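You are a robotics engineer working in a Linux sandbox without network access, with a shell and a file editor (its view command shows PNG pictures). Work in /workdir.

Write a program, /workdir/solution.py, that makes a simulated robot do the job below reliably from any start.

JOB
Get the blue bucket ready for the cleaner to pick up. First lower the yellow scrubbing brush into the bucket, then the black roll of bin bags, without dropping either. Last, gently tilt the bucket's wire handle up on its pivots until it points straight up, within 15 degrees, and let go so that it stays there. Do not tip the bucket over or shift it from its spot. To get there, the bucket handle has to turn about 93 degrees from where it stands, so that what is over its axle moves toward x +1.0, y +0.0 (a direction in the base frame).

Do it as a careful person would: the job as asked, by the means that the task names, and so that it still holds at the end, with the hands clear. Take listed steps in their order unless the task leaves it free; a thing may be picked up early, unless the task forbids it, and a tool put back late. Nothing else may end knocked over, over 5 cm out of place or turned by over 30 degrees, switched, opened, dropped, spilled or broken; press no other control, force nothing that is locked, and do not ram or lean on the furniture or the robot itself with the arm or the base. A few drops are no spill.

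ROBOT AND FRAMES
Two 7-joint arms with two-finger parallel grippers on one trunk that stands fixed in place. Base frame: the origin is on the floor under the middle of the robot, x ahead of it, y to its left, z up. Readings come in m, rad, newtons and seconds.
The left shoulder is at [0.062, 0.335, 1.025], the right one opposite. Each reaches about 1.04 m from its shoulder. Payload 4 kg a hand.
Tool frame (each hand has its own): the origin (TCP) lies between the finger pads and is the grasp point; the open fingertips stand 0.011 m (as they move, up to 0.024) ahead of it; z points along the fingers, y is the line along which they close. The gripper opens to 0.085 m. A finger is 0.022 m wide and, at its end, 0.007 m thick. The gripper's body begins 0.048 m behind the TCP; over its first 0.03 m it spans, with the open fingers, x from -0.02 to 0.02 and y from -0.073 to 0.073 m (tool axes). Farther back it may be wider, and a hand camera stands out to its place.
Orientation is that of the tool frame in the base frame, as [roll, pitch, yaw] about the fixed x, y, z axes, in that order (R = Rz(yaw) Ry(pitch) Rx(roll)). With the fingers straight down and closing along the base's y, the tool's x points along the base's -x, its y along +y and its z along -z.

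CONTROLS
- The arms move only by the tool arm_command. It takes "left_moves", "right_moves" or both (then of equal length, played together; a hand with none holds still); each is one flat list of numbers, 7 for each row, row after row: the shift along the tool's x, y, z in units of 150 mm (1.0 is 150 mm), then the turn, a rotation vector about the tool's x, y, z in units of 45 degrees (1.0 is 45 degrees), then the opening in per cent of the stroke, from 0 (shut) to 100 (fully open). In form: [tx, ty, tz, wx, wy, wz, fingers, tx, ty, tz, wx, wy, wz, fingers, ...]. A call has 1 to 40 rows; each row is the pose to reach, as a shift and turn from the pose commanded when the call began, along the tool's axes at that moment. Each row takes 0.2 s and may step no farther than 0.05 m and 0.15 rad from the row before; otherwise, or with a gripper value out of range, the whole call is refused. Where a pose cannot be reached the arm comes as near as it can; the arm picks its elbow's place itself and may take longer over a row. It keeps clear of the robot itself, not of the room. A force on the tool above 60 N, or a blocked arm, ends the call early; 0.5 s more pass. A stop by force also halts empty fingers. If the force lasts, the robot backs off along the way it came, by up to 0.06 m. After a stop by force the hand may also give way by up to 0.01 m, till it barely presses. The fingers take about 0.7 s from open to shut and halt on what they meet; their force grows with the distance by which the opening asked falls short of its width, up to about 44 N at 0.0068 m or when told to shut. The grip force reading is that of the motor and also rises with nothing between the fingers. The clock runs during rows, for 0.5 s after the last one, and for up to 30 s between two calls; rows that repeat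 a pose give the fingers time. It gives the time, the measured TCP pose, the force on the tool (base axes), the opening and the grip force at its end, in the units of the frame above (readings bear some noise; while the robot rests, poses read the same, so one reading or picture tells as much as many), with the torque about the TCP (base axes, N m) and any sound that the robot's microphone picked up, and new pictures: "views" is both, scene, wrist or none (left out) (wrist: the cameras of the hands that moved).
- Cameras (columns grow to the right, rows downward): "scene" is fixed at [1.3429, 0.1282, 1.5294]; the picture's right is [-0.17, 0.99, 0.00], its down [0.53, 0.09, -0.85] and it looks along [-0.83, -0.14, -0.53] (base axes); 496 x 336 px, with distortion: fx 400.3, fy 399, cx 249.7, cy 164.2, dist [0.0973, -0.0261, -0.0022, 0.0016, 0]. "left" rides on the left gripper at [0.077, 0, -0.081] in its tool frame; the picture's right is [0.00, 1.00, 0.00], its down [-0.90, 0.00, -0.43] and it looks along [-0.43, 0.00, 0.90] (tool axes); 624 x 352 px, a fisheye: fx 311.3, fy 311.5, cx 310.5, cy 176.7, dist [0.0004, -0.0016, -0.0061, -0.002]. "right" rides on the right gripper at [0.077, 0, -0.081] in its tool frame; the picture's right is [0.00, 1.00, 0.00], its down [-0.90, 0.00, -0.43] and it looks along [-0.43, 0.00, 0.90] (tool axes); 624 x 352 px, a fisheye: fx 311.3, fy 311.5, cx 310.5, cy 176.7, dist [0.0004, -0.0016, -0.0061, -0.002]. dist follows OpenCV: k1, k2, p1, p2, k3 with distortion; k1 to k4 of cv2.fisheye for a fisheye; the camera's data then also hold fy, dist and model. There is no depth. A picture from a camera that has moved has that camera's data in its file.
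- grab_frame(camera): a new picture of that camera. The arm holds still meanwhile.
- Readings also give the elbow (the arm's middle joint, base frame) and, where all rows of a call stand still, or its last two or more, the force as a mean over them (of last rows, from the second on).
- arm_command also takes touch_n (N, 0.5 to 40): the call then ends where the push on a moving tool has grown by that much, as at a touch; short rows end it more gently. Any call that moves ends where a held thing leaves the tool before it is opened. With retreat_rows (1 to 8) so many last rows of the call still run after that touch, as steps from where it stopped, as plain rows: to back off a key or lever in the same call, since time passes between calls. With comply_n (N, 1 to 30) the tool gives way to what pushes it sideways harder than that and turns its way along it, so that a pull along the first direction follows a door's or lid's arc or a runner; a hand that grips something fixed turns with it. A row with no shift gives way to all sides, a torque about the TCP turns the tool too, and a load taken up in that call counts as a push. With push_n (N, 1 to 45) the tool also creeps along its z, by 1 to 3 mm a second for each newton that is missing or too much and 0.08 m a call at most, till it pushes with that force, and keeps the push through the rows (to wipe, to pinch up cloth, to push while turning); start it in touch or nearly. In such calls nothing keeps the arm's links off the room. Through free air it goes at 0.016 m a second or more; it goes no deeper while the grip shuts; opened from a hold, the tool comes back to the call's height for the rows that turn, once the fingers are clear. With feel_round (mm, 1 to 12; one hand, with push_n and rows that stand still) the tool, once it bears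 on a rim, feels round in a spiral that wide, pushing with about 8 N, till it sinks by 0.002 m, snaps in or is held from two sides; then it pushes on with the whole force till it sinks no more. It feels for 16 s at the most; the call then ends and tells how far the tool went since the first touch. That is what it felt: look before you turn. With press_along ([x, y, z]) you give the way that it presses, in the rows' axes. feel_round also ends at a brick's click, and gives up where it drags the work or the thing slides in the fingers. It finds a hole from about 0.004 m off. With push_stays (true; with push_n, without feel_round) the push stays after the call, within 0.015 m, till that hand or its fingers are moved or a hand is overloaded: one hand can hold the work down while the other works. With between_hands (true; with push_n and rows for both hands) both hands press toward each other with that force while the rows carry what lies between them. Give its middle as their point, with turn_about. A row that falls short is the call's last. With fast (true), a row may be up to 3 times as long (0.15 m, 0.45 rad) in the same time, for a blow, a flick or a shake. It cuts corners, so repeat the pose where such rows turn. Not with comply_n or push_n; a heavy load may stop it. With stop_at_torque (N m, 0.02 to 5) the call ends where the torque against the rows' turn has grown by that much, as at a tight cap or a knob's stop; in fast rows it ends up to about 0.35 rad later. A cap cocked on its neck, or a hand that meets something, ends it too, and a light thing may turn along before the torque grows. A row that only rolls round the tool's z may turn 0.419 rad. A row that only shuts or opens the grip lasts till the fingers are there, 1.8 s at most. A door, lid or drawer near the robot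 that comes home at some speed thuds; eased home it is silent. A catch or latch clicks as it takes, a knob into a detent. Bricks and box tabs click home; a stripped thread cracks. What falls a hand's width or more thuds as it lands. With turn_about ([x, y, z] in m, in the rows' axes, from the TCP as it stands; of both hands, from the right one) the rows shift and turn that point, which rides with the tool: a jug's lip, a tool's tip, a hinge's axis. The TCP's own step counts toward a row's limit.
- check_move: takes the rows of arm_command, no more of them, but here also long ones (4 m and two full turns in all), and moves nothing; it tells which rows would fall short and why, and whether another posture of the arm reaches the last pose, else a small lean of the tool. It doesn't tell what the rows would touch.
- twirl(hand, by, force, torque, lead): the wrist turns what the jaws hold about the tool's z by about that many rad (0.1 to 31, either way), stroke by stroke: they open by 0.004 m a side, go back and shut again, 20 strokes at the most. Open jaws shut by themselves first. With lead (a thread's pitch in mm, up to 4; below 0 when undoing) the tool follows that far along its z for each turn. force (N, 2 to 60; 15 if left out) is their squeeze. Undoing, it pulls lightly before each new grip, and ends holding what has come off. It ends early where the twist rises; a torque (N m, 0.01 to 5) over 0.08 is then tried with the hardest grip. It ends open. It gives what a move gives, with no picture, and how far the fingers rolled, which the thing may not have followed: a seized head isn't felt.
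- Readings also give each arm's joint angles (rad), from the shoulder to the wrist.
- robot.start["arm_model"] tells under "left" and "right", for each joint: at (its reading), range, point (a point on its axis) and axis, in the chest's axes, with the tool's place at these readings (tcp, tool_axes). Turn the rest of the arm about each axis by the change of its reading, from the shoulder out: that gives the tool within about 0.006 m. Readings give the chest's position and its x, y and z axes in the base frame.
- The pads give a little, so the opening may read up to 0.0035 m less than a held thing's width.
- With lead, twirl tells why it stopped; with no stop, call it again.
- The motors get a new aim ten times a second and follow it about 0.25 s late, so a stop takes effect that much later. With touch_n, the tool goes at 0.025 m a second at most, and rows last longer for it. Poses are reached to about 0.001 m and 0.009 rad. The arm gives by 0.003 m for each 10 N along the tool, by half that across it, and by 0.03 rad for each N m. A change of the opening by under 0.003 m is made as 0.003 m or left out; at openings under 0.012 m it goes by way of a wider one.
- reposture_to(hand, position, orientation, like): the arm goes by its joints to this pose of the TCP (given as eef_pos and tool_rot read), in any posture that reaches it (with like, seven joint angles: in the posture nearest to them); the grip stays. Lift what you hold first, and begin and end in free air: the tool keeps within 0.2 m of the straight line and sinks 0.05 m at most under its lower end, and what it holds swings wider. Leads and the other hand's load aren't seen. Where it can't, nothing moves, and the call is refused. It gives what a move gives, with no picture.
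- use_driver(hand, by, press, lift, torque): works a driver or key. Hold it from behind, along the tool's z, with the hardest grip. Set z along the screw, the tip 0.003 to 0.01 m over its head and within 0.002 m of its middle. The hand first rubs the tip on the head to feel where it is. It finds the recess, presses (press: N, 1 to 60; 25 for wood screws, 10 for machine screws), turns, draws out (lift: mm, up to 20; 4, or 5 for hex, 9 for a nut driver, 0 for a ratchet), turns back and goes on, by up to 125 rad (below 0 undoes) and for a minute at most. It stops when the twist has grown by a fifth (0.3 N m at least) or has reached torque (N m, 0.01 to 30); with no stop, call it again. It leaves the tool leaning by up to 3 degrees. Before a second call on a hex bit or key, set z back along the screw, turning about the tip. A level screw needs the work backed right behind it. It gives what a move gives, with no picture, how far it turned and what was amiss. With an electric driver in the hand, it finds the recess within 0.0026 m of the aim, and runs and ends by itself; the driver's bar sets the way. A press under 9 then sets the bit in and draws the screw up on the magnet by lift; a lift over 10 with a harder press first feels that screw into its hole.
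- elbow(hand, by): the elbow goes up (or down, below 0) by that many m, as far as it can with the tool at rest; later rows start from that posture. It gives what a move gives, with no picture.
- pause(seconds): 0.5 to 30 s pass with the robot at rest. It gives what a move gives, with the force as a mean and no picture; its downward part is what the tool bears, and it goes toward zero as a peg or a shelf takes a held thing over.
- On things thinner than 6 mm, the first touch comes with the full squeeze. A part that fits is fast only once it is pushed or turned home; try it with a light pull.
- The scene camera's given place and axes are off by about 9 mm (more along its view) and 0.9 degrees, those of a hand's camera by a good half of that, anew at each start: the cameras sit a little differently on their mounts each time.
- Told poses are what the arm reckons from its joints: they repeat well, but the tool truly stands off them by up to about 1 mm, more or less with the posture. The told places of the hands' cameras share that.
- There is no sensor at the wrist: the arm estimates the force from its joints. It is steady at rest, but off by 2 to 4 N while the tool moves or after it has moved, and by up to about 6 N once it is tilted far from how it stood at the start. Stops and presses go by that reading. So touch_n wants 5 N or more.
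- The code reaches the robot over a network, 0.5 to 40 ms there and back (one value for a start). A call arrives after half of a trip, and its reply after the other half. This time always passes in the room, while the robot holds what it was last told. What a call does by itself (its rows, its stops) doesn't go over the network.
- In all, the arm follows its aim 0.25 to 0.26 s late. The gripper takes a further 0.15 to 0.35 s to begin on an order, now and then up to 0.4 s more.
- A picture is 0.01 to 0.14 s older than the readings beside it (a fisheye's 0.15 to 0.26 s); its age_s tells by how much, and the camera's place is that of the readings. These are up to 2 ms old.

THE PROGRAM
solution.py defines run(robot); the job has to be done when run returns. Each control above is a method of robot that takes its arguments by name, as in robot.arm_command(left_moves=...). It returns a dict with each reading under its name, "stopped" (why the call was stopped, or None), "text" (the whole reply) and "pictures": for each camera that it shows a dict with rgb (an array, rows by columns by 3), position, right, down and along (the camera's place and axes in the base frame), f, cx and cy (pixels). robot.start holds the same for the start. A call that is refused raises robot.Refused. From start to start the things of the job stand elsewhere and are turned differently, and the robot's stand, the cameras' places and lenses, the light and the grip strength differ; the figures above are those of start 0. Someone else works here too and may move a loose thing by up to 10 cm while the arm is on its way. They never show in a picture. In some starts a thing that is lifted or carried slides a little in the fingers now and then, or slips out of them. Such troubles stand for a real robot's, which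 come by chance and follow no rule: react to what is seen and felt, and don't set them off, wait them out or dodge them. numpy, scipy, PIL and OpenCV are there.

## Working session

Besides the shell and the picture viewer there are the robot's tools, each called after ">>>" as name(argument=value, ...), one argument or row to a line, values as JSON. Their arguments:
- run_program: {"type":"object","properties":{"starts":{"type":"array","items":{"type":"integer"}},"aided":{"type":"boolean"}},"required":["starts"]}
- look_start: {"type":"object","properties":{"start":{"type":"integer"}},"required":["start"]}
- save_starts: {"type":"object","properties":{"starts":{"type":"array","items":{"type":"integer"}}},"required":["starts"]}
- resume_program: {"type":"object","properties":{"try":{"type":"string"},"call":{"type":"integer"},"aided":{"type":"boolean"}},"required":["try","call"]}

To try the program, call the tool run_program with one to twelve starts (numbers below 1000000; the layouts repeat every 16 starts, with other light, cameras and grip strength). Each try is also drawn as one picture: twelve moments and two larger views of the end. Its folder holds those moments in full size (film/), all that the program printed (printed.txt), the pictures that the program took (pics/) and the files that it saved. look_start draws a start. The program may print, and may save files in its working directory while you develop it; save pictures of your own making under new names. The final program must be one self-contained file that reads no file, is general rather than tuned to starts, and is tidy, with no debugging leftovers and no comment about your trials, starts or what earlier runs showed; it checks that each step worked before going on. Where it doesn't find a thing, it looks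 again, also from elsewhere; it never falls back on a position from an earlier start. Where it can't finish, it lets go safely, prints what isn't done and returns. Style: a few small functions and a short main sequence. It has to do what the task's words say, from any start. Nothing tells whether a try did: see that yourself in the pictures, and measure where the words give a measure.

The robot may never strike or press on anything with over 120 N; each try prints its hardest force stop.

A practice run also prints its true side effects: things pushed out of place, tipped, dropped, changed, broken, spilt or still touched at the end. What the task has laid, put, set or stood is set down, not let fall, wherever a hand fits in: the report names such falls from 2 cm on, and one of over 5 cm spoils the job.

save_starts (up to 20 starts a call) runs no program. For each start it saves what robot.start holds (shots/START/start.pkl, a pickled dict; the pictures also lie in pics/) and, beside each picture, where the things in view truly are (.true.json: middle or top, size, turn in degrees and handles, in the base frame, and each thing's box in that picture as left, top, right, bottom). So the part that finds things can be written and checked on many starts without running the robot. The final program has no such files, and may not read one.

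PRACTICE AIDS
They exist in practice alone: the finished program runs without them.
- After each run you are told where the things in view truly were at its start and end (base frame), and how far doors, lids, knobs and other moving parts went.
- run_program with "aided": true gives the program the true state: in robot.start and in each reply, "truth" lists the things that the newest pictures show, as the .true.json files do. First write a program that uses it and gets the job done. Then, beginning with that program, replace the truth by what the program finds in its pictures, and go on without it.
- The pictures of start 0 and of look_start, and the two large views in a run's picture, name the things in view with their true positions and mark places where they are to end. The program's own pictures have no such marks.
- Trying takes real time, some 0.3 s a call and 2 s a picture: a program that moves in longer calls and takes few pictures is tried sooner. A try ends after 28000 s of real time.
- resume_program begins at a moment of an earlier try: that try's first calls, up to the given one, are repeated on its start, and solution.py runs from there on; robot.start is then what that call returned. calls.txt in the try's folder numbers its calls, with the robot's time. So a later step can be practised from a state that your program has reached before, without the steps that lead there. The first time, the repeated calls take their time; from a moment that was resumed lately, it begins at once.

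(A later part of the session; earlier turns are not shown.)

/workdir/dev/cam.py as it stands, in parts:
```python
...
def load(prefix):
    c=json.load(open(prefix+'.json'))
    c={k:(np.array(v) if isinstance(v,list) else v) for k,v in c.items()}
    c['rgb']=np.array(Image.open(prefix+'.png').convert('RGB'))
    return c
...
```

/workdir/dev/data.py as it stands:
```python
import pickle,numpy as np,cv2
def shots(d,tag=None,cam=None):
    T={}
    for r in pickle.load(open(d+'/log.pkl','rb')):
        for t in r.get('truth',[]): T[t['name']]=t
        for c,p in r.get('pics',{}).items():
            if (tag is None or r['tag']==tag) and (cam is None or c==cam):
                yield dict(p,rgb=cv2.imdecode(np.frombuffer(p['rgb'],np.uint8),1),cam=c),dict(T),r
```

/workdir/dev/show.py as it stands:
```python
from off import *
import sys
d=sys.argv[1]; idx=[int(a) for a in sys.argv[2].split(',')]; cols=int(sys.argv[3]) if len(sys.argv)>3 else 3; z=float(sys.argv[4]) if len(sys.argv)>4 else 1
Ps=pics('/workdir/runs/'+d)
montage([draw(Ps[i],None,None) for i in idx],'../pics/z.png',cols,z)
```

```bash
cd /workdir/runs; cut -c1-230 013_start64/log.txt | sed -n 30,140p
```

```text
   picture 9 right survey
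r survey t 74.5 n 7 p [ 0.691 -0.036  1.156] err [ 0  0 -1] op 0.0851 F [-0.5, -0.3, 0.1] q [0.4, 0.7, -0.2, 0.7, 0.2, 1.4, -0.1]   
   picture 10 right survey
r survey t 79.0 n 14 p [ 0.68  -0.101  1.169] err [0 0 0] op 0.0851 F [0.8, -0.8, 1.2] q [0.3, 0.6, -0.0, 0.8, -0.0, 1.3, -1.2]   
   picture 11 right survey
   survey True [ 0.722 -0.02   0.72 ] yaw -2 err [-0.8 -0.2  0.4] true yaw -93.0 tilt 0 [ 1.31   2.354 10.23   1.425  2.638  2.605]
   picture 12 scene find:brush
   locate brush 0.77 [0.643 0.352 0.72 ] yaw 143 err [10.4 17.8  0.4] true yaw 141.0 tilt 0 cpu 0.2
r park t 84.7 n 18 p [ 0.492 -0.598  1.172] err [-1  0 -3] op 0.0851 F [-1.8, -0.9, 2.3] q [-0.5, 0.3, 0.1, 1.2, -0.1, 1.4, 0.0]   
   parked right 85.7 [ 0.493 -0.598  1.174] [-0.53  0.26  0.03  1.19 -0.01  1.4   0.02] 
l find:brush t 88.5 n 11 p [0.588 0.353 1.177] err [ 0  1 -1] op 0.0851 F [-0.6, -1.8, -0.8] q [-0.2, 0.2, -0.2, 1.3, 0.1, 1.2, 0.0]   
   picture 13 left find:brush
   locate brush 1.0 [0.632 0.333 0.72 ] yaw 142 err [-1.2 -1.4  0.4] true yaw 141.0 tilt 0 cpu 0.4
l pick_up:brush t 92.0 n 5 p [0.589 0.353 1.177] err [0 0 0] op 0.0444 F [-0.5, -1.9, -1.0] q [-0.2, 0.2, -0.2, 1.3, 0.0, 1.2, 0.0]   
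l pick_up:brush t 95.0 n 12 p [0.624 0.335 1.038] err [0 0 0] op 0.0444 F [1.8, -2.7, -1.6] q [-0.3, 0.4, -0.3, 1.4, -0.0, 1.0, 0.7]   
l pick_up:brush t 97.1 n 7 p [0.622 0.335 0.873] err [-2  0  0] op 0.0444 F [0.5, -1.8, -1.1] q [-0.3, 0.6, -0.3, 1.7, 0.0, 0.6, 0.7]   
   picture 14 left pick_up:brush
   track brush moved 0.0024 q 0.93 [0.632 0.335 0.72 ] yaw 142 err [-1.3  0.8  0.4] true yaw 141.0 tilt 0
l pick_up:brush t 101.6 n 10 p [0.632 0.334 0.816] err [-4  2 15] op 0.0444 F [0.2, -1.1, -1.8] q [-0.3, 0.7, -0.3, 1.7, 0.1, 0.4, 0.7] stopped in row 9 (left hand): the force on the tool changed by as much as was asked; the comma
l pick_up:brush t 103.2 n 5 p [0.619 0.339 0.854] err [-1  1  0] op 0.0444 F [0.9, 0.3, -3.5] q [-0.3, 0.6, -0.3, 1.7, 0.1, 0.5, 0.7]   
l pick_up:brush t 105.1 n 7 p [0.618 0.339 1.024] err [0 0 1] op 0.0444 F [0.2, -2.9, -3.5] q [-0.3, 0.4, -0.3, 1.5, 0.0, 1.0, 0.7]   
l pick_up:brush t 107.9 n 11 p [0.623 0.337 1.037] err [ 0  0 -1] op 0.0444 F [1.1, -1.9, -1.7] q [-0.3, 0.4, -0.3, 1.4, -0.0, 1.0, 0.7]   
l pick_up:brush t 109.8 n 7 p [0.623 0.336 0.874] err [ 0 -1  1] op 0.0444 F [1.0, -1.7, -1.7] q [-0.3, 0.6, -0.3, 1.7, 0.0, 0.6, 0.7]   
   picture 15 left pick_up:brush
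   track brush moved 0.0786 q 1.0 [0.672 0.269 0.72 ] yaw 140 err [-1.   1.7  0.4] true yaw 140.0 tilt 0
l pick_up:brush t 113.1 n 7 p [0.624 0.337 1.044] err [0 1 0] op 0.0444 F [-0.2, -2.3, -2.2] q [-0.3, 0.4, -0.3, 1.4, -0.0, 1.0, 0.7]   
l pick_up:brush t 116.1 n 12 p [0.663 0.277 1.038] err [0 1 0] op 0.0444 F [0.2, -3.6, -2.4] q [-0.2, 0.5, -0.3, 1.3, 0.0, 1.1, 0.6]   
l pick_up:brush t 118.0 n 7 p [0.663 0.271 0.873] err [ 0 -1  0] op 0.0444 F [-0.5, -1.7, -1.4] q [-0.1, 0.7, -0.3, 1.6, 0.1, 0.6, 0.6]   
   picture 16 left pick_up:brush
   track brush moved 0.0006 q 0.93 [0.672 0.268 0.72 ] yaw 140 err [-1.   1.2  0.4] true yaw 140.0 tilt 0
l pick_up:brush t 122.9 n 10 p [0.677 0.265 0.8  ] err [ 1  0 -1] op 0.0444 F [0.4, -2.0, -1.4] q [-0.1, 0.8, -0.2, 1.6, 0.1, 0.5, 0.6]   
   picture 17 left pick_up:brush
   track brush moved 0.0025 q 0.81 [0.671 0.27  0.72 ] yaw 140 err [-2.4  3.2  0.4] true yaw 140.0 tilt 0
l pick_up:brush t 126.0 n 5 p [0.677 0.265 0.8  ] err [0 0 0] op 0.026 F [0.7, -1.7, -1.1] q [-0.1, 0.8, -0.2, 1.6, 0.1, 0.5, 0.6]   
l carry:brush t 129.5 n 15 p [0.675 0.271 1.115] err [-1  0  0] op 0.026 F [0.5, -2.1, -4.4] q [-0.1, 0.5, -0.3, 1.0, 0.0, 1.3, 0.6]   
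l lower_in:brush t 133.8 n 15 p [ 0.714 -0.025  1.12 ] err [-1 -1  1] op 0.026 F [-0.1, -2.0, -4.4] q [0.4, 0.8, -0.2, 0.5, 0.2, 1.4, 0.3]   
   picture 18 left lower_in:brush
   track bucket moved 0.0004 q 1.0 [ 0.722 -0.021  0.72 ] yaw -2 err [-0.7 -0.5  0.4] true yaw -93.0 tilt 0
l lower_in:brush t 137.6 n 11 p [ 0.712 -0.038  0.913] err [ 0  0 -1] op 0.026 F [0.5, -0.2, -3.6] q [0.4, 1.0, -0.2, 0.9, 0.2, 1.0, 0.2]   
l lower_in:brush t 141.8 n 18 p [ 0.712 -0.038  0.835] err [0 0 0] op 0.026 F [0.5, -3.2, -3.7] q [0.4, 1.0, -0.2, 1.0, 0.2, 0.8, 0.2]   
l set_down:brush t 145.2 n 15 p [ 0.712 -0.038  0.804] err [1 0 8] op 0.026 F [1.1, -3.8, -0.2] q [0.4, 1.1, -0.2, 1.0, 0.3, 0.8, 0.2] stopped in row 15 (left hand): the force on the tool changed by as much as was asked; the comma
l set_down:brush t 147.2 n 5 p [ 0.711 -0.038  0.804] err [-1  0  0] op 0.044 F [0.7, -3.7, -1.6] q [0.4, 1.1, -0.2, 1.0, 0.3, 0.8, 0.2]   
l lower_in:brush t 150.7 n 15 p [ 0.714 -0.023  1.12 ] err [0 1 0] op 0.044 F [-1.2, -3.0, -0.7] q [0.4, 0.8, -0.2, 0.4, 0.2, 1.4, 0.3]   
l carry:brush t 152.2 n 5 p [ 0.714 -0.024  1.119] err [0 0 0] op 0.044 F [-1.3, -2.9, -0.4] q [0.4, 0.8, -0.2, 0.4, 0.2, 1.4, 0.3]   
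l carry:brush t 153.6 n 4 p [ 0.699 -0.014  1.171] err [-1  0  0] op 0.044 F [0.0, -3.4, -2.4] q [0.4, 0.8, -0.3, 0.5, 0.2, 1.4, 0.3]   
l check_bucket t 155.9 n 9 p [ 0.682 -0.018  1.157] err [ 0 -1  0] op 0.0851 F [1.3, -1.4, -2.5] q [0.6, 0.8, -0.0, 0.5, 0.3, 1.5, -0.6]   
   picture 19 left check_bucket
   locate brush 0.98 [ 0.708 -0.035  0.724] yaw 135 err [-1.5  0.4  0.4] true yaw 135.0 tilt 0 cpu 0.2
   lies_in True 0.063
   picture 20 scene find:roll 
   locate roll of bin bags 0.82 [ 0.758 -0.286  0.72 ] yaw 0 err [13.5  7.4  0.4] true yaw 52.0 tilt 0 cpu 0.1
l park t 162.4 n 22 p [0.494 0.599 1.175] err [0 1 1] op 0.0851 F [0.0, -3.4, -2.7] q [-0.4, 0.3, 0.3, 1.2, -0.1, 1.4, 0.1]   
   parked left 163.7 [0.494 0.599 1.175] [-0.55  0.26  0.01  1.19 -0.    1.39  0.01] 
r find:roll  t 166.4 n 10 p [ 0.702 -0.546  1.179] err [-1  0  1] op 0.0851 F [-0.2, -1.6, 0.2] q [-0.4, 0.6, -0.1, 0.6, -0.1, 1.5, 0.4]   
   picture 21 right find:roll 
   locate roll of bin bags 0.71 [ 0.743 -0.294  0.72 ] yaw 0 err [-1.2 -1.   0.4] true yaw 52.0 tilt 0 cpu 0.2
r pick_up:roll  t 169.2 n 5 p [ 0.701 -0.546  1.179] err [0 0 0] op 0.0851 F [-0.3, -1.6, 0.2] q [-0.4, 0.6, -0.1, 0.6, -0.1, 1.5, 0.4]   
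r pick_up:roll  t 171.9 n 11 p [ 0.724 -0.315  1.115] err [ 0 -1  0] op 0.0851 F [-0.4, -0.9, 1.2] q [-0.0, 0.5, -0.1, 1.1, 0.0, 1.0, 0.0]   
r pick_up:roll  t 173.8 n 7 p [ 0.724 -0.297  0.95 ] err [1 1 0] op 0.0851 F [-0.2, -0.7, 1.3] q [-0.0, 0.6, -0.1, 1.5, 0.1, 0.5, -0.0]   
   picture 22 right pick_up:roll 
   track roll of bin bags moved 0.0018 q 1.0 [ 0.744 -0.292  0.72 ] yaw 0 err [-0.2  0.6  0.4] true yaw 52.0 tilt 0
r pick_up:roll  t 178.7 n 10 p [ 0.744 -0.293  0.88 ] err [0 0 0] op 0.0851 F [1.0, -1.9, 0.4] q [0.0, 0.7, -0.0, 1.5, 0.1, 0.4, -0.1]   
   picture 23 right pick_up:roll 
   track roll of bin bags moved 0.0008 q 0.97 [ 0.744 -0.292  0.72 ] yaw 0 err [0.5 0.9 0.4] true yaw 52.0 tilt 0
r pick_up:roll  t 182.2 n 5 p [ 0.744 -0.293  0.88 ] err [0 0 0] op 0.0517 F [1.0, -1.9, 0.2] q [0.0, 0.7, -0.0, 1.5, 0.1, 0.4, -0.0]   
r carry:roll  t 185.7 n 15 p [ 0.748 -0.325  1.194] err [ 1  1 -1] op 0.0517 F [2.3, 0.3, -1.5] q [-0.0, 0.6, -0.1, 0.7, 0.0, 1.3, 0.0]   
r lower_in:roll  t 190.8 n 16 p [ 0.726 -0.013  1.201] err [-1  0  2] op 0.0517 F [1.0, -1.7, -2.8] q [0.4, 0.7, -0.1, 0.4, 0.1, 1.4, 0.1]   
   picture 24 right lower_in:roll 
   track bucket moved 0.0017 q 0.91 [ 0.723 -0.019  0.72 ] yaw -2 err [0.2 0.5 0.4] true yaw -93.0 tilt 0
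r lower_in:roll  t 194.8 n 11 p [0.763 0.017 0.994] err [-1  0 -1] op 0.0517 F [-0.6, -1.7, -2.0] q [0.4, 0.9, -0.1, 0.8, 0.1, 0.9, 0.0]   
r lower_in:roll  t 198.9 n 18 p [0.764 0.018 0.914] err [0 1 0] op 0.0517 F [0.7, -2.0, -2.1] q [0.4, 0.9, -0.1, 1.0, 0.1, 0.7, 0.0]   
r set_down:roll  t 202.4 n 15 p [0.764 0.017 0.884] err [ 1 -1  8] op 0.0517 F [0.4, -1.4, -0.2] q [0.4, 1.0, -0.1, 1.0, 0.1, 0.7, -0.0] stopped in row 15 (right hand): the force on the tool changed by as much as was asked; the co
r set_down:roll  t 204.3 n 5 p [0.764 0.017 0.884] err [0 0 0] op 0.0693 F [0.4, -1.7, 0.9] q [0.4, 1.0, -0.1, 1.0, 0.1, 0.7, -0.0]   
r lower_in:roll  t 207.9 n 15 p [ 0.726 -0.013  1.198] err [-1  0 -1] op 0.0693 F [0.9, -0.4, -0.7] q [0.4, 0.7, -0.2, 0.5, 0.1, 1.4, 0.0]   
r carry:roll  t 209.8 n 5 p [ 0.726 -0.013  1.199] err [0 0 1] op 0.0851 F [0.3, -0.7, -0.2] q [0.4, 0.7, -0.2, 0.4, 0.1, 1.4, 0.0]   
r carry:roll  t 211.1 n 4 p [ 0.708 -0.025  1.232] err [ 1 -1 -1] op 0.0851 F [1.9, 0.0, 0.6] q [0.4, 0.7, -0.2, 0.5, 0.1, 1.4, 0.1]   
r check_bucket t 213.1 n 7 p [ 0.687 -0.019  1.159] err [-1  1  1] op 0.0851 F [0.2, -1.1, 2.0] q [0.6, 0.7, 0.0, 0.5, 0.2, 1.5, -0.5]   
   picture 25 right check_bucket
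   locate roll of bin bags 0 [0.    0.    0.724] yaw 0 err [-764.   -16.     0.4] true yaw 78.0 tilt 0 cpu 0.1
   lies_in True 0.096
r raise_handle t 221.1 n 22 p [ 0.51  -0.011  1.021] err [-1  0  0] op 0.0601 F [1.9, -2.7, 3.0] q [1.0, 0.4, -0.0, 1.9, 1.4, 0.8, -0.5]   
   picture 26 right raise_handle
   track bucket moved 0.0017 q 0.94 [ 0.723 -0.022  0.72 ] yaw -2 err [-0.4 -1.6  0.4] true yaw -93.0 tilt 0
   handle 93.0 true 93.0
r raise_handle t 226.3 n 11 p [ 0.577 -0.014  0.975] err [1 0 0] op 0.0601 F [0.3, -1.0, 0.5] q [0.9, 0.5, 0.0, 1.9, 1.5, 0.7, -0.6]   
r raise_handle t 234.8 n 40 p [ 0.674 -0.02   1.107] err [-1  0  0] op 0.0601 F [-0.6, -1.2, -0.4] q [0.4, 0.6, -0.4, 1.1, 0.5, 1.0, 0.8]   
r raise_handle t 238.6 n 16 p [ 0.741 -0.024  1.119] err [ 0  0 -1] op 0.0601 F [0.7, -1.1, 0.1] q [0.3, 0.8, -0.4, 0.5, 0.4, 1.4, 1.0]   
r raise_handle t 240.9 n 9 p [ 0.709 -0.022  1.161] err [0 0 1] op 0.0601 F [1.0, 0.2, -1.1] q [0.4, 0.8, -0.4, 0.5, 0.4, 1.4, 1.0]   
r raise_handle t 243.1 n 8 p [ 0.687 -0.03   1.206] err [0 0 0] op 0.0601 F [2.2, 0.4, -1.2] q [0.4, 0.7, -0.4, 0.4, 0.4, 1.6, 1.0]   
   picture 27 right raise_handle
   handle 0.0 true -0.2
r park t 252.7 n 27 p [ 0.494 -0.599  1.173] err [ 1 -1 -1] op 0.0601 F [0.7, 0.3, 0.5] q [-0.5, 0.3, 0.1, 1.2, -0.0, 1.4, 0.0]   
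   parked right 253.5 [ 0.493 -0.599  1.175] [-0.51  0.25  0.07  1.2  -0.03  1.39  0.03] 
```

View /workdir/runs/013_start64/film.png

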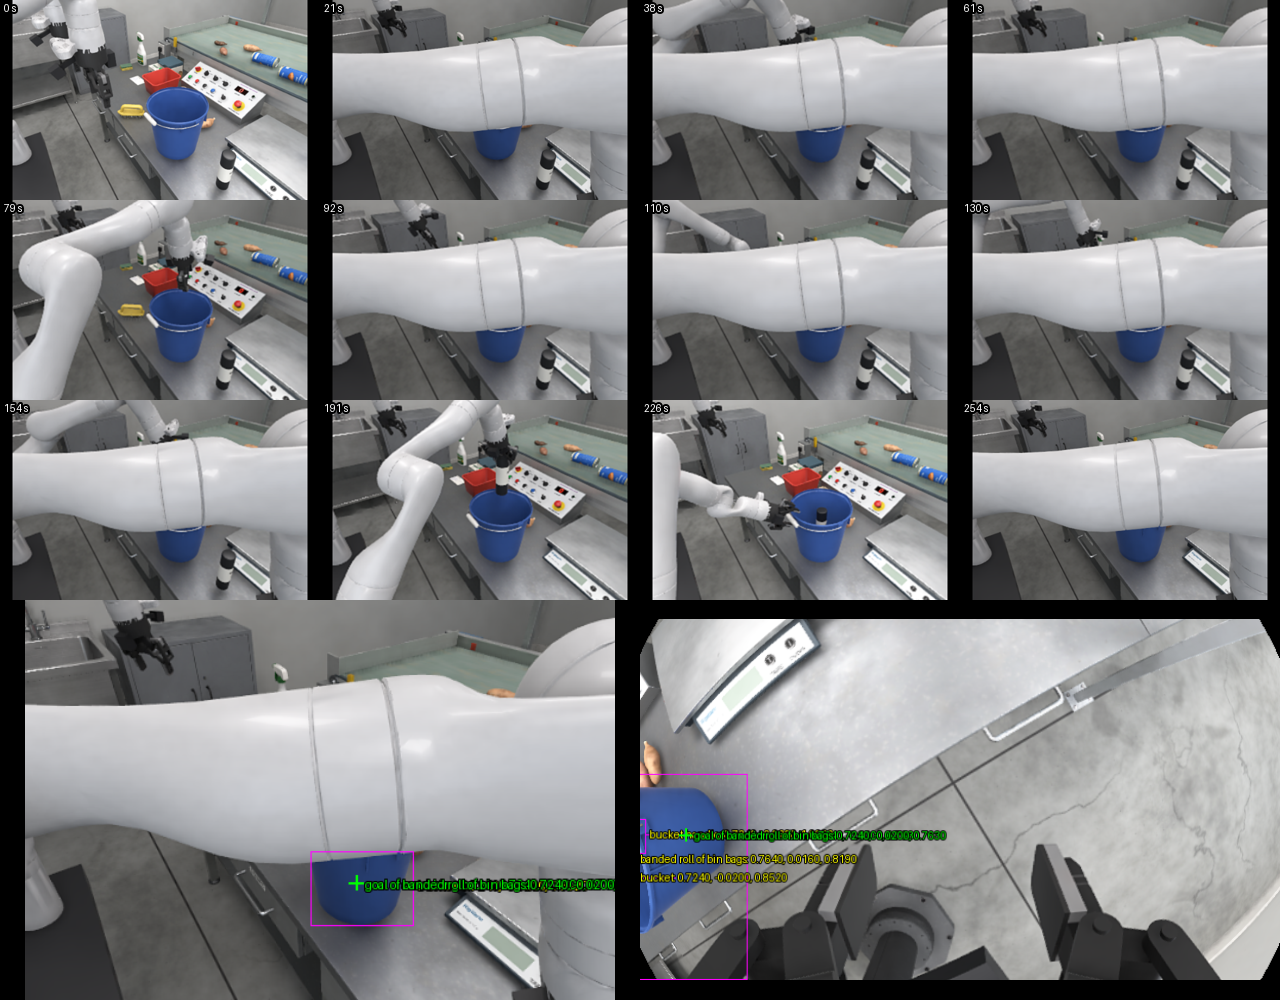

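```bash
cd /workdir/runs; cut -c1-260 013_start64/log.txt | sed -n 1,32p; python3 - <<'E'
import pickle
L=pickle.load(open('013_start64/log.pkl','rb'))
k=0
for r in L:
    if 'pics' in r:
        b=[t for t in r['truth'] if t['name'] in('bucket','scrubbing brush')]
        print(k,r['side'],r.get('t'),[(t['name'],t['centre'],t['yaw']) for t in b]); k+=1
        if k>16:break
E
```

```text
l park t 7.8 n 36 p [0.493 0.599 1.175] err [-1  1  1] op 0.0851 F [-0.1, -2.8, -1.2] q [-0.0, 0.3, 0.8, 1.2, -0.3, 1.4, 0.2]   
   parked left 10.4 [0.493 0.599 1.175] [-0.54  0.26  0.02  1.19 -0.01  1.4   0.01] 
r park t 18.4 n 37 p [ 0.494 -0.599  1.175] err [0 0 0] op 0.0851 F [0.9, 0.6, 0.7] q [-0.1, 0.3, 0.7, 1.2, -0.2, 1.4, 0.2]   
   parked right 20.9 [ 0.494 -0.599  1.175] [-0.54  0.26  0.02  1.19 -0.    1.4   0.01] 
   picture 0 scene find:bucke
   locate bucket 0.3 [0.787 0.081 0.514] yaw 0 err [  66.8   80.8 -206.1] true yaw -90.0 tilt 0 cpu 0.1
l find:bucke t 25.6 n 20 p [0.732 0.082 0.98 ] err [0 1 8] op 0.0856 F [-1.4, 2.2, 7.5] q [0.4, 0.8, -0.2, 1.1, 0.4, 1.0, -0.6]   
   picture 1 left find:bucke
   locate bucket 0.43 [ 0.728 -0.018  0.725] yaw 0 err [3.6 1.2 5.1] true yaw -93.0 tilt 0 cpu 0.2
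l find:bucke t 31.6 n 21 p [0.546 0.502 1.187] err [  2   2 -11] op 0.0851 F [0.8, -3.8, -2.3] q [-0.6, 0.2, -0.1, 1.3, -0.2, 1.3, 0.5]   NOT-OK
   picture 2 left find:bucke
   locate bucket 0.98 [ 0.723 -0.017  0.733] yaw 0 err [ 0.2  2.6 12.7] true yaw -93.0 tilt 0 cpu 0.1
l find:bucke t 36.7 n 17 p [0.645 0.003 1.191] err [0 0 1] op 0.0851 F [0.5, -1.4, -2.6] q [0.6, 0.7, -0.3, 0.5, 0.4, 1.6, -0.6]   
   picture 3 left find:bucke
   locate bucket 1.0 [ 0.724 -0.021  0.729] yaw 0 err [ 0.6 -1.1  8.5] true yaw -93.0 tilt 0 cpu 0.3
l survey t 42.0 n 17 p [ 0.612 -0.046  1.222] err [0 0 0] op 0.0851 F [1.7, -2.3, -1.6] q [0.5, 0.7, -0.5, 0.5, 0.5, 1.6, 1.1]   
   picture 4 left survey
l survey t 46.5 n 14 p [0.614 0.038 1.171] err [0 0 1] op 0.0851 F [1.1, -3.3, -1.3] q [0.2, 0.2, -0.4, 1.6, 0.2, 0.4, -0.2]   
   picture 5 left survey
l survey t 49.5 n 7 p [ 0.692 -0.004  1.165] err [ 0  0 -1] op 0.0851 F [0.5, -1.7, -1.7] q [0.4, 0.8, -0.3, 0.4, 0.3, 1.5, -0.1]   
   picture 6 left survey
l survey t 54.0 n 14 p [0.685 0.061 1.179] err [0 0 0] op 0.0851 F [1.0, -3.5, -2.1] q [0.3, 0.6, -0.2, 0.6, 0.1, 1.4, -1.2]   
   picture 7 left survey
   survey True [ 0.722 -0.021  0.719] yaw -2 err [-0.5 -1.1 -1. ] true yaw -93.0 tilt 0 [-1.796  4.789  9.643  6.849  4.505 -0.553]
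l park t 59.8 n 19 p [0.494 0.599 1.174] err [1 1 0] op 0.0851 F [0.5, -2.7, -1.6] q [-0.6, 0.3, -0.0, 1.2, 0.0, 1.4, 0.0]   
   parked left 60.8 [0.494 0.598 1.175] [-0.58  0.25 -0.02  1.2   0.    1.39  0.01] 
r survey t 66.9 n 28 p [0.611 0.01  1.212] err [-1  1  1] op 0.0851 F [-0.8, -1.2, 0.2] q [0.4, 0.6, -0.5, 0.7, 0.4, 1.5, 1.0]   
   picture 8 right survey
r survey t 71.3 n 14 p [ 0.61  -0.075  1.161] err [0 0 0] op 0.0851 F [0.5, -0.1, 0.9] q [0.1, 0.2, -0.3, 1.7, 0.2, 0.4, -0.1]   
   picture 9 right survey
r survey t 74.5 n 7 p [ 0.691 -0.036  1.156] err [ 0  0 -1] op 0.0851 F [-0.5, -0.3, 0.1] q [0.4, 0.7, -0.2, 0.7, 0.2, 1.4, -0.1]   
   picture 10 right survey
0 scene None [('scrubbing brush', [0.633, 0.334, 0.762], 141.0), ('bucket', [0.72, 0.0, 0.852], -90.0)]
1 left 26.6 [('scrubbing brush', [0.633, 0.334, 0.762], 141.0), ('bucket', [0.724, -0.019, 0.852], -93.0)]
2 left 32.6 [('scrubbing brush', [0.633, 0.334, 0.762], 141.0), ('bucket', [0.723, -0.02, 0.852], -93.0)]
3 left 37.8 [('scrubbing brush', [0.633, 0.334, 0.762], 141.0), ('bucket', [0.723, -0.02, 0.852], -93.0)]
4 left 43.0 [('scrubbing brush', [0.633, 0.334, 0.762], 141.0), ('bucket', [0.723, -0.02, 0.852], -93.0)]
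5 left 47.5 [('scrubbing brush', [0.633, 0.334, 0.762], 141.0), ('bucket', [0.723, -0.02, 0.852], -93.0)]
6 left 50.5 [('scrubbing brush', [0.633, 0.334, 0.762], 141.0), ('bucket', [0.723, -0.02, 0.852], -93.0)]
7 left 55.0 [('scrubbing brush', [0.633, 0.334, 0.762], 141.0), ('bucket', [0.723, -0.02, 0.852], -93.0)]
8 right 68.0 [('scrubbing brush', [0.633, 0.334, 0.762], 141.0), ('bucket', [0.723, -0.02, 0.852], -93.0)]
9 right 72.4 [('scrubbing brush', [0.633, 0.334, 0.762], 141.0), ('bucket', [0.723, -0.02, 0.852], -93.0)]
10 right 75.6 [('scrubbing brush', [0.633, 0.334, 0.762], 141.0), ('bucket', [0.723, -0.02, 0.852], -93.0)]
11 right 80.0 [('scrubbing brush', [0.633, 0.334, 0.762], 141.0), ('bucket', [0.723, -0.02, 0.852], -93.0)]
12 scene None [('scrubbing brush', [0.633, 0.334, 0.762], 141.0), ('bucket', [0.723, -0.02, 0.852], -93.0)]
13 left 89.5 [('scrubbing brush', [0.633, 0.334, 0.762], 141.0), ('bucket', [0.723, -0.02, 0.852], -93.0)]
14 left 98.1 [('scrubbing brush', [0.633, 0.334, 0.762], 141.0), ('bucket', [0.723, -0.02, 0.852], -93.0)]
15 left 110.8 [('scrubbing brush', [0.673, 0.267, 0.762], 140.0), ('bucket', [0.723, -0.02, 0.852], -93.0)]
16 left 119.1 [('scrubbing brush', [0.673, 0.267, 0.762], 140.0), ('bucket', [0.723, -0.02, 0.852], -93.0)]
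```

```bash
cd /workdir/dev; cat off.py; python3 show.py 013_start64 0,1,2 3 1; grep -h "locate bucket" ../runs/01[0-3]_*/log.txt | grep -v "^   locate bucket \(1.0\|0.9\)" | cut -c1-110
```

```text
exec(open('/workdir/dev/main.py').read())
import pickle,glob,time
from data import shots
from cam import montage,plot
np.set_printoptions(precision=3,suppress=True,linewidth=200)
RUNS=sorted(glob.glob('/workdir/runs/006_*'))+['/workdir/runs/005_start%d'%k for k in (1,2,3,5,9)]
class FA:
    def __init__(s,r,side,mount):
        s.mount=mount; s.opening=r[side+'_opening']; s.pose=frame(r[side+'_eef_pos'],Rotation.from_euler('xyz',r[side+'_tool_rot']).as_matrix())
def pics(d,tag=None,cam=None,mount=None):
    out=[]
    for p,t,r in shots(d,tag,cam):
        c=p['cam']
        P=Picture(p,FA(r,c,mount if mount is not None else r['mount'].copy()) if c!='scene' else None); P.rgb=p['rgb']; P.truth=t; P.reply=r; P.cam=c; out.append(P)
    return out
def tpose(T,name):
    t=T[name]; return frame([*t['centre'][:2],t['foot_top_z'][0]],turn(t['yaw']*DEG*UP))
def tbucket(T):
    h=T['bucket handle']; p=np.array(h['pivot']); return frame([*p[:2],0.72],turn((bearing(h['axis'])+np.pi/2)*UP))
def draw(P,thing,pose,z=1,span=6):
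    im=P.rgb.copy(); hid=P.hidden; e=hid^ndimage.binary_erosion(hid,border_value=1); im[e]=(255,0,255)
    im=cv2.resize(im,None,fx=z,fy=z,interpolation=cv2.INTER_CUBIC)
    if pose is None: return im
    pts,n,o=P.edges(thing,pose,span)
    for u,oo in zip(P.project(pts),o): cv2.circle(im,tuple(np.int32((u+0.5)*z)),1,(0,255,0) if abs(oo)<=2 else (255,0,0) if oo==oo else (0,0,255),-1)
    return im
BUCKET,BRUSH,ROLL,GRIP=Bucket(),Brush(),Roll(),Grip()
BN,RN='scrubbing brush','banded roll of bin bags'
   locate bucket 0.82 [ 0.629 -0.148  0.729] yaw 0 err [2.4 0.8 8.7] true yaw 0.0 tilt 0 cpu 0.2
   locate bucket 0.81 [0.676 0.025 0.728] yaw 0 err [ 4.3 -0.9  8.3] true yaw 8.0 tilt 0 cpu 0.2
   locate bucket 0.81 [ 0.756 -0.035  0.72 ] yaw 0 err [-3.4  2.   0.5] true yaw 179.0 tilt 0 cpu 0.2
   locate bucket 0.82 [ 0.623 -0.02   0.72 ] yaw 0 err [ 0.3 -5.   0.3] true yaw 179.0 tilt 0 cpu 0.4
   locate bucket 0.21 [ 0.708 -0.027  0.891] yaw 0 err [-11.5 -77.2 170.7] true yaw -90.0 tilt 0 cpu 0.6
   locate bucket 0.14 [0.784 0.727 0.585] yaw 0 err [  64.2  676.5 -135. ] true yaw -90.0 tilt 0 cpu 0.3
   locate bucket 0.18 [0.706 0.577 0.5  ] yaw 0 err [ -13.9  527.4 -220. ] true yaw -90.0 tilt 0 cpu 0.4
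   locate bucket 0.81 [0.719 0.058 0.724] yaw 0 err [-0.8  8.1  4.5] true yaw -90.0 tilt 0 cpu 0.4
   locate bucket 0.84 [0.68  0.038 0.72 ] yaw 0 err [-0.9  2.5  0.1] true yaw -172.0 tilt 0 cpu 0.3
   locate bucket 0.8 [0.681 0.033 0.721] yaw 0 err [ 0.2 -2.2  0.5] true yaw -172.0 tilt 0 cpu 0.4
   locate bucket 0.31 [0.752 0.083 0.98 ] yaw 0 err [ -7.3 120.1 260. ] true yaw 179.0 tilt 0 cpu 0.4
   locate bucket 0.89 [ 0.757 -0.035  0.726] yaw 0 err [-1.9  1.8  6.1] true yaw 179.0 tilt 0 cpu 0.4
   locate bucket 0.79 [ 0.76  -0.035  0.727] yaw 0 err [0.7 2.2 7.3] true yaw 179.0 tilt 0 cpu 0.3
   locate bucket 0.8 [0.716 0.005 0.749] yaw 0 err [-4.3  4.6 28.9] true yaw -90.0 tilt 0 cpu 0.4
   locate bucket 0.8 [0.7   0.03  0.724] yaw 0 err [ 0.1 -0.5  3.5] true yaw 174.0 tilt 0 cpu 0.5
   locate bucket 0.81 [ 0.626 -0.152  0.712] yaw 0 err [-0.6 -2.7 -7.9] true yaw 0.0 tilt 0 cpu 0.3
   locate bucket 0.3 [0.787 0.081 0.514] yaw 0 err [  66.8   80.8 -206.1] true yaw -90.0 tilt 0 cpu 0.1
   locate bucket 0.43 [ 0.728 -0.018  0.725] yaw 0 err [3.6 1.2 5.1] true yaw -93.0 tilt 0 cpu 0.2
   locate bucket 0.82 [ 0.764 -0.04   0.72 ] yaw 0 err [ 5.3 -2.7  0.1] true yaw 179.0 tilt 0 cpu 0.2
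   locate bucket 0.82 [0.703 0.028 0.727] yaw 0 err [ 3.5 -2.4  7. ] true yaw 174.0 tilt 0 cpu 0.4
```

View /workdir/pics/z.png

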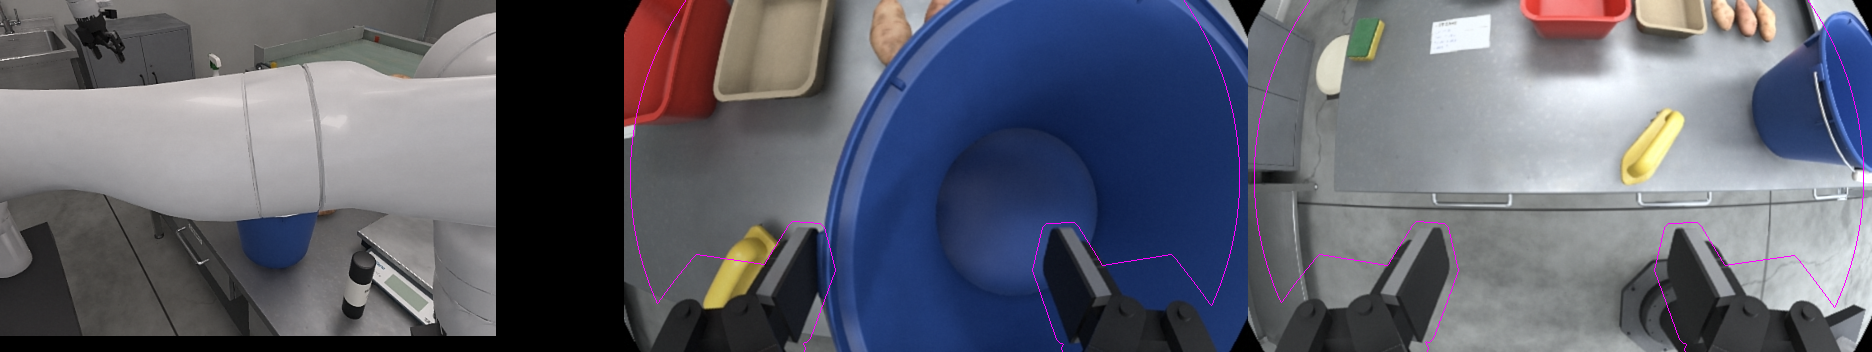

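```bash
cd /workdir/runs; cut -c1-200 013_start75/log.txt | grep -v survey | sed -n 5,110p; python3 - <<'E'
import pickle,glob
for k in range(16):
    try:
        s=pickle.load(open(f'/workdir/shots/{k}/start.pkl','rb')); print(k,s['chest position'],s['pictures']['scene']['position'])
    except Exception as e: print(k,e)
E
```

```text
   picture 0 scene find:bucke
   locate bucket 1.0 [0.686 0.017 0.723] yaw 0 err [-14.5 -12.6   3.5] true yaw 174.0 tilt 0 cpu 0.3
l find:bucke t 21.6 n 20 p [0.631 0.017 1.183] err [1 0 2] op 0.0853 F [0.7, 1.3, 1.9] q [0.5, 0.6, -0.3, 0.7, 0.5, 1.5, -0.7]   
   picture 1 left find:bucke
   locate bucket 0.82 [0.703 0.028 0.727] yaw 0 err [ 3.5 -2.4  7. ] true yaw 174.0 tilt 0 cpu 0.4
l park t 44.2 n 18 p [0.486 0.598 1.174] err [-2  0 -1] op 0.0853 F [1.0, -2.2, 1.8] q [-0.5, 0.2, 0.0, 1.2, -0.0, 1.4, 0.0]   
   parked left 45.0 [0.487 0.598 1.175] [-0.54  0.24  0.04  1.22 -0.02  1.39  0.02] 
   picture 10 scene find:brush
   locate brush 1.0 [0.714 0.436 0.722] yaw 50 err [-22.7 -13.9   1.7] true yaw 51.0 tilt 0 cpu 0.3
r park t 69.5 n 19 p [ 0.493 -0.599  1.174] err [-1  0 -1] op 0.0853 F [2.2, 1.1, -1.4] q [-0.5, 0.2, 0.1, 1.2, -0.0, 1.4, 0.0]   
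   parked right 70.5 [ 0.493 -0.599  1.175] [-0.55  0.26  0.01  1.19 -0.    1.4   0.01] 
l find:brush t 73.3 n 11 p [0.659 0.435 1.179] err [ 0 -1  0] op 0.0853 F [-0.9, 2.2, 0.0] q [-0.3, 0.4, -0.1, 1.0, -0.0, 1.3, 0.2]   
   picture 11 left find:brush
   locate brush 1.0 [0.739 0.451 0.722] yaw 51 err [2.4 1.3 1.7] true yaw 51.0 tilt 0 cpu 0.4
l pick_up:brush t 76.8 n 5 p [0.658 0.436 1.179] err [0 0 0] op 0.0444 F [-0.8, 2.4, 0.1] q [-0.3, 0.4, -0.1, 1.0, -0.0, 1.3, 0.2]   
l pick_up:brush t 80.2 n 14 p [0.725 0.44  1.04 ] err [0 0 0] op 0.0444 F [0.0, -0.5, 1.1] q [-0.0, 0.7, 0.1, 0.9, 0.1, 1.2, -0.8]   
l pick_up:brush t 82.2 n 7 p [0.725 0.44  0.874] err [0 0 0] op 0.0444 F [0.2, -0.5, 2.6] q [-0.0, 0.8, 0.1, 1.2, 0.1, 0.8, -0.9]   
   picture 12 left pick_up:brush
   track brush moved 0.0016 q 0.9 [0.74  0.45  0.722] yaw 51 err [ 2.7 -0.3  1.7] true yaw 51.0 tilt 0
l pick_up:brush t 87.0 n 10 p [0.737 0.447 0.801] err [0 1 0] op 0.0444 F [-1.3, -1.2, 3.2] q [-0.0, 0.9, 0.1, 1.2, 0.1, 0.7, -0.9]   
   picture 13 left pick_up:brush
   track brush moved 0.0674 q 0.52 [0.734 0.515 0.722] yaw 50 err [ 2.2 -2.9  1.7] true yaw 50.0 tilt 0
l pick_up:brush t 89.8 n 5 p [0.727 0.438 0.84 ] err [0 0 0] op 0.0444 F [0.6, -0.3, 1.4] q [-0.0, 0.9, 0.1, 1.3, 0.1, 0.7, -0.9]   
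l pick_up:brush t 91.8 n 7 p [0.725 0.439 1.01 ] err [-1  0  1] op 0.0444 F [0.5, -0.9, -1.3] q [-0.0, 0.7, 0.1, 1.0, 0.1, 1.1, -0.8]   
l pick_up:brush t 94.9 n 13 p [0.72  0.503 1.039] err [ 0 -1  0] op 0.0444 F [1.8, 0.3, 3.2] q [-0.2, 0.7, 0.1, 0.9, 0.1, 1.2, -0.6]   
l pick_up:brush t 96.8 n 7 p [0.72  0.503 0.874] err [ 0  0 -1] op 0.0444 F [-1.8, -0.4, 2.7] q [-0.1, 0.8, 0.1, 1.2, 0.1, 0.8, -0.7]   
   picture 14 left pick_up:brush
   track brush moved 0.0025 q 0.88 [0.734 0.517 0.722] yaw 50 err [ 2.2 -0.8  1.7] true yaw 50.0 tilt 0
l pick_up:brush t 101.6 n 10 p [0.732 0.513 0.8  ] err [ 1  0 -1] op 0.0444 F [-0.8, 1.4, 3.3] q [-0.2, 0.9, 0.1, 1.2, 0.1, 0.7, -0.7]   
   picture 15 left pick_up:brush
   track brush moved 0.0008 q 0.94 [0.734 0.516 0.722] yaw 50 err [ 2.  -1.6  1.7] true yaw 50.0 tilt 0
l pick_up:brush t 104.9 n 5 p [0.732 0.513 0.801] err [0 0 0] op 0.0261 F [-0.5, 1.1, 3.6] q [-0.2, 0.9, 0.1, 1.2, 0.1, 0.7, -0.7]   
l carry:brush t 108.4 n 15 p [0.732 0.515 1.116] err [1 1 0] op 0.0261 F [1.1, -1.4, 0.7] q [-0.2, 0.8, 0.1, 0.5, 0.1, 1.5, -0.6]   
l lower_in:brush t 115.0 n 26 p [0.688 0.028 1.121] err [-2 -1  1] op 0.0261 F [1.5, 0.0, -3.2] q [0.3, 0.8, -0.3, 0.5, 0.0, 1.5, 0.3]   
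   picture 16 left lower_in:brush
   track bucket moved 0.0016 q 0.92 [0.701 0.028 0.722] yaw -95 err [ 1.2 -1.8  1.7] true yaw 174.0 tilt 0
l lower_in:brush t 118.9 n 11 p [0.682 0.019 0.916] err [0 0 0] op 0.0261 F [1.3, 0.2, -0.4] q [0.2, 0.9, -0.3, 1.1, 0.0, 1.0, 0.3]   
l lower_in:brush t 123.2 n 19 p [0.682 0.018 0.836] err [0 0 1] op 0.0261 F [1.3, 0.4, 1.0] q [0.2, 0.9, -0.3, 1.1, 0.1, 0.8, 0.3]   
l set_down:brush t 126.7 n 15 p [0.683 0.019 0.805] err [1 1 8] op 0.0261 F [0.0, -0.5, 0.6] q [0.2, 1.0, -0.3, 1.2, 0.1, 0.7, 0.3] stopped in row 15 (left hand): the force on the tool changed by as m
l set_down:brush t 128.7 n 5 p [0.682 0.019 0.805] err [-1  0  0] op 0.0441 F [0.4, 1.1, 0.4] q [0.2, 1.0, -0.3, 1.2, 0.1, 0.7, 0.3]   
l lower_in:brush t 132.2 n 15 p [0.689 0.03  1.121] err [0 1 0] op 0.0441 F [0.3, 1.1, -2.0] q [0.3, 0.8, -0.3, 0.5, 0.0, 1.5, 0.3]   
l carry:brush t 133.7 n 5 p [0.689 0.03  1.12 ] err [0 0 0] op 0.0441 F [0.2, 1.1, -2.0] q [0.3, 0.8, -0.3, 0.5, 0.0, 1.5, 0.3]   
l carry:brush t 135.0 n 4 p [0.682 0.042 1.172] err [1 0 0] op 0.0441 F [0.6, 0.1, -1.8] q [0.3, 0.7, -0.3, 0.5, 0.0, 1.6, 0.3]   
l check_bucket t 137.5 n 9 p [0.665 0.028 1.16 ] err [0 0 1] op 0.0853 F [0.0, 2.1, 2.3] q [0.6, 0.6, -0.0, 0.7, 0.2, 1.4, -0.6]   
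   picture 17 left check_bucket
   locate brush 1.0 [0.687 0.015 0.726] yaw -44 err [ 2.6 -1.   1.7] true yaw -44.0 tilt 0 cpu 0.2
   lies_in True 0.062
   picture 18 scene find:roll 
   locate roll of bin bags 0 [0.    0.    0.722] yaw 0 err [-767.   335.     1.7] true yaw -107.0 tilt 0 cpu 0.1
l find:roll  t 144.3 n 24 p [0.542 0.759 1.18 ] err [-2 -1  1] op 0.0853 F [1.8, -1.7, 1.8] q [-0.9, 0.6, 0.1, 0.6, -0.4, 1.6, 0.9]   
   picture 19 left find:roll 
   locate roll of bin bags 0.13 [0.505 0.756 0.722] yaw 0 err [-262.1 1090.8    1.7] true yaw -107.0 tilt 0 cpu 0.1
l find:roll  t 147.5 n 7 p [0.677 0.743 1.172] err [1 0 0] op 0.0853 F [0.6, -1.2, -0.2] q [-0.7, 0.8, 0.1, 0.5, -0.4, 1.4, 0.8]   
   picture 20 left find:roll 
   locate roll of bin bags 0.26 [0.847 0.469 0.722] yaw 0 err [ 80.1 804.4   1.7] true yaw -107.0 tilt 0 cpu 0.1
l find:roll  t 151.0 n 9 p [0.544 0.56  1.18 ] err [-1  0  1] op 0.0853 F [0.0, 1.3, 1.2] q [-0.5, 0.2, 0.1, 1.2, -0.3, 1.3, 0.6]   
   picture 21 left find:roll 
   locate roll of bin bags 0 [0.    0.    0.722] yaw 0 err [-767.   335.     1.7] true yaw -107.0 tilt 0 cpu 0.1
l find:roll  t 154.2 n 7 p [0.705 0.56  1.179] err [ 0  0 -1] op 0.0853 F [0.8, -0.7, -1.1] q [-0.4, 0.7, 0.1, 0.6, -0.3, 1.5, 0.4]   
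   picture 22 left find:roll 
   locate roll of bin bags 0.36 [ 0.677 -0.139  0.722] yaw 0 err [-90.3 195.5   1.7] true yaw -107.0 tilt 0 cpu 0.1
l find:roll  t 157.9 n 10 p [0.545 0.359 1.179] err [ 0 -1 -1] op 0.0853 F [0.7, 2.1, 0.5] q [-0.1, 0.1, 0.0, 1.4, -0.0, 1.2, 0.1]   
   picture 23 left find:roll 
   locate roll of bin bags 0.2 [0.73  0.011 0.722] yaw 0 err [-37.4 345.8   1.7] true yaw -107.0 tilt 0 cpu 0.2
l find:roll  t 161.1 n 7 p [0.705 0.36  1.179] err [0 0 0] op 0.0853 F [-1.0, 0.6, -0.7] q [-0.0, 0.5, 0.0, 0.9, -0.1, 1.3, 0.1]   
   picture 24 left find:roll 
   locate roll of bin bags 0.14 [0.74  0.106 0.722] yaw 0 err [-27.4 441.4   1.7] true yaw -107.0 tilt 0 cpu 0.1
l park t 165.5 n 13 p [0.486 0.598 1.174] err [-1  0  0] op 0.0853 F [2.0, -0.3, 0.9] q [-0.4, 0.2, 0.2, 1.2, -0.1, 1.4, 0.1]   
   parked left 166.8 [0.487 0.598 1.175] [-0.55  0.24  0.02  1.21 -0.    1.39  0.02] 
r find:roll  t 169.5 n 11 p [ 0.545 -0.359  1.179] err [0 1 0] op 0.0853 F [-0.4, -0.8, -2.1] q [-0.3, 0.1, -0.2, 1.4, -0.0, 1.2, 0.1]   
   picture 25 right find:roll 
   locate roll of bin bags 0.76 [ 0.766 -0.336  0.722] yaw 0 err [-1.3 -0.8  1.7] true yaw -107.0 tilt 0 cpu 0.1
r find:roll  t 173.2 n 10 p [ 0.704 -0.566  1.179] err [1 1 0] op 0.0853 F [-1.1, 1.4, -1.7] q [-0.5, 0.7, -0.1, 0.5, -0.1, 1.5, 0.4]   
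   picture 26 right find:roll 
   locate roll of bin bags 0.85 [ 0.767 -0.337  0.722] yaw 0 err [-0.1 -2.4  1.7] true yaw -107.0 tilt 0 cpu 0.1
r pick_up:roll  t 176.0 n 5 p [ 0.704 -0.566  1.18 ] err [0 0 0] op 0.0853 F [-0.9, -0.3, -1.0] q [-0.5, 0.7, -0.1, 0.5, -0.1, 1.5, 0.4]   
r pick_up:roll  t 178.7 n 11 p [ 0.747 -0.336  1.118] err [0 1 1] op 0.0853 F [-1.3, 1.1, -1.6] q [-0.1, 0.6, -0.1, 1.0, 0.0, 1.1, -0.0]   
r pick_up:roll  t 180.6 n 7 p [ 0.747 -0.339  0.951] err [ 0 -1 -1] op 0.0853 F [-0.6, 0.3, -3.6] q [-0.1, 0.6, -0.1, 1.4, 0.1, 0.6, -0.1]   
   picture 27 right pick_up:roll 
   track roll of bin bags moved 0.0007 q 1.0 [ 0.767 -0.337  0.722] yaw 0 err [ 0.2 -1.8  1.7] true yaw -107.0 tilt 0
r pick_up:roll  t 185.4 n 10 p [ 0.767 -0.337  0.881] err [0 0 0] op 0.0853 F [0.1, 0.2, -2.4] q [-0.1, 0.8, -0.1, 1.4, 0.1, 0.4, -0.1]   
   picture 28 right pick_up:roll 
   track roll of bin bags moved 0.0002 q 0.78 [ 0.767 -0.337  0.722] yaw 0 err [ 0.3 -1.8  1.7] true yaw -107.0 tilt 0
r pick_up:roll  t 188.9 n 5 p [ 0.767 -0.336  0.882] err [0 0 0] op 0.0519 F [-0.5, 0.2, -1.5] q [-0.1, 0.8, -0.1, 1.4, 0.1, 0.4, -0.1]   
r carry:roll  t 192.4 n 15 p [ 0.769 -0.337  1.196] err [ 1 -1 -1] op 0.0519 F [-2.1, -1.1, -5.6] q [-0.0, 0.7, -0.1, 0.5, 0.1, 1.4, -0.0]   
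r lower_in:roll  t 198.0 n 18 p [0.704 0.035 1.201] err [1 0 1] op 0.0519 F [-0.9, -0.5, -4.6] q [0.5, 0.7, -0.2, 0.5, 0.1, 1.4, 0.0]   
   picture 29 right lower_in:roll 
   track bucket moved 0.001 q 0.93 [0.701 0.029 0.722] yaw -96 err [ 1.1 -1.2  1.7] true yaw 174.0 tilt 0
r lower_in:roll  t 201.9 n 11 p [0.739 0.07  0.996] err [0 1 1] op 0.0519 F [0.6, 0.1, -3.3] q [0.5, 0.9, -0.1, 0.8, 0.1, 0.9, 0.0]   
r lower_in:roll  t 206.2 n 19 p [0.739 0.069 0.915] err [ 0 -1  0] op 0.0519 F [-0.2, 0.6, -3.1] q [0.5, 0.9, -0.1, 1.0, 0.1, 0.7, -0.0]   
r set_down:roll  t 209.9 n 15 p [0.74  0.07  0.886] err [1 1 8] op 0.0519 F [-0.7, 0.2, -1.5] q [0.5, 1.0, -0.1, 1.0, 0.1, 0.7, -0.0] stopped in row 15 (right hand): the force on the tool changed by a
r set_down:roll  t 211.8 n 5 p [0.74  0.069 0.886] err [ 0 -1  0] op 0.0693 F [-0.3, -0.3, -2.6] q [0.5, 1.0, -0.1, 1.0, 0.1, 0.7, -0.0]   
r lower_in:roll  t 215.3 n 15 p [0.704 0.034 1.2  ] err [ 1 -1  0] op 0.0693 F [0.8, -0.7, -1.9] q [0.5, 0.7, -0.1, 0.5, 0.1, 1.4, 0.0]   
r carry:roll  t 217.2 n 5 p [0.704 0.034 1.2  ] err [0 0 0] op 0.0853 F [1.0, -1.1, -1.5] q [0.5, 0.7, -0.1, 0.5, 0.1, 1.4, 0.0]   
r carry:roll  t 218.6 n 4 p [0.685 0.022 1.233] err [0 0 0] op 0.0853 F [-0.5, 1.4, -2.7] q [0.5, 0.7, -0.1, 0.4, 0.1, 1.5, 0.0]   
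r check_bucket t 220.7 n 8 p [0.664 0.028 1.159] err [1 0 0] op 0.0853 F [-0.2, -1.5, -0.7] q [0.7, 0.8, 0.1, 0.5, 0.2, 1.5, -0.6]   
   picture 30 right check_bucket
   locate roll of bin bags 0.19 [0.782 0.394 0.726] yaw 0 err [ 43.3 323.7   1.7] true yaw -74.0 tilt 0 cpu 0.1
   lies_in True 0.1
r park t 228.2 n 22 p [ 0.495 -0.6    1.175] err [ 1 -1  0] op 0.0853 F [-0.9, 1.1, -0.2] q [-0.3, 0.3, 0.4, 1.2, -0.1, 1.4, 0.1]   
   parked right 229.8 [ 0.493 -0.599  1.175] [-0.52  0.25  0.06  1.2  -0.02  1.39  0.03] 
l raise_handle t 235.1 n 24 p [0.716 0.24  1.022] err [0 1 0] op 0.0603 F [-1.0, 3.0, -4.1] q [-0.4, 1.1, -0.4, 0.7, -0.6, 1.6, 0.2]   
   picture 31 left raise_handle
   track bucket moved 0.002 q 0.83 [0.701 0.03  0.722] yaw -95 err [ 0.9 -0.3  1.7] true yaw 174.0 tilt 0
   handle 93.0 true 93.0
l raise_handle t 240.2 n 10 p [0.711 0.173 0.977] err [0 0 0] op 0.0603 F [-0.8, 3.9, -2.7] q [-0.3, 1.0, -0.4, 0.9, -0.7, 1.4, 0.3]   
0 [0.0001, 0.0, 1.0247] [1.3429 0.1282 1.5294]
1 [0.0001, -0.0, 1.0249] [0.8909 1.4259 1.9242]
2 [-0.0001, -0.0001, 1.0246] [ 1.2612 -0.0647  1.7437]
3 [-0.0, 0.0, 1.0248] [ 0.6002 -0.3576  1.7557]
4 [-0.0, -0.0001, 1.0248] [1.2071 0.3662 1.7861]
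5 [-0.0001, 0.0001, 1.0247] [ 0.9766 -0.421   1.6789]
6 [0.0002, -0.0001, 1.0249] [0.8696 0.4018 1.7875]
7 [-0.0001, -0.0002, 1.0248] [0.7617 0.4962 1.741 ]
8 [0.0001, 0.0, 1.0248] [0.6764 0.8931 1.5481]
9 [-0.0, 0.0, 1.0249] [1.3739 0.0129 1.739 ]
10 [-0.0, 0.0, 1.0248] [0.2616 0.8839 1.609 ]
11 [0.0001, 0.0001, 1.0248] [0.7334 0.663  1.8151]
12 [0.0001, 0.0, 1.0248] [ 0.9396 -0.5354  1.6964]
13 [0.0, 0.0002, 1.0247] [0.9062 0.5792 2.0819]
14 [0.0001, -0.0, 1.0249] [0.7907 0.6181 1.7194]
15 [0.0001, 0.0001, 1.0249] [ 0.6998 -0.606   1.8201]
```

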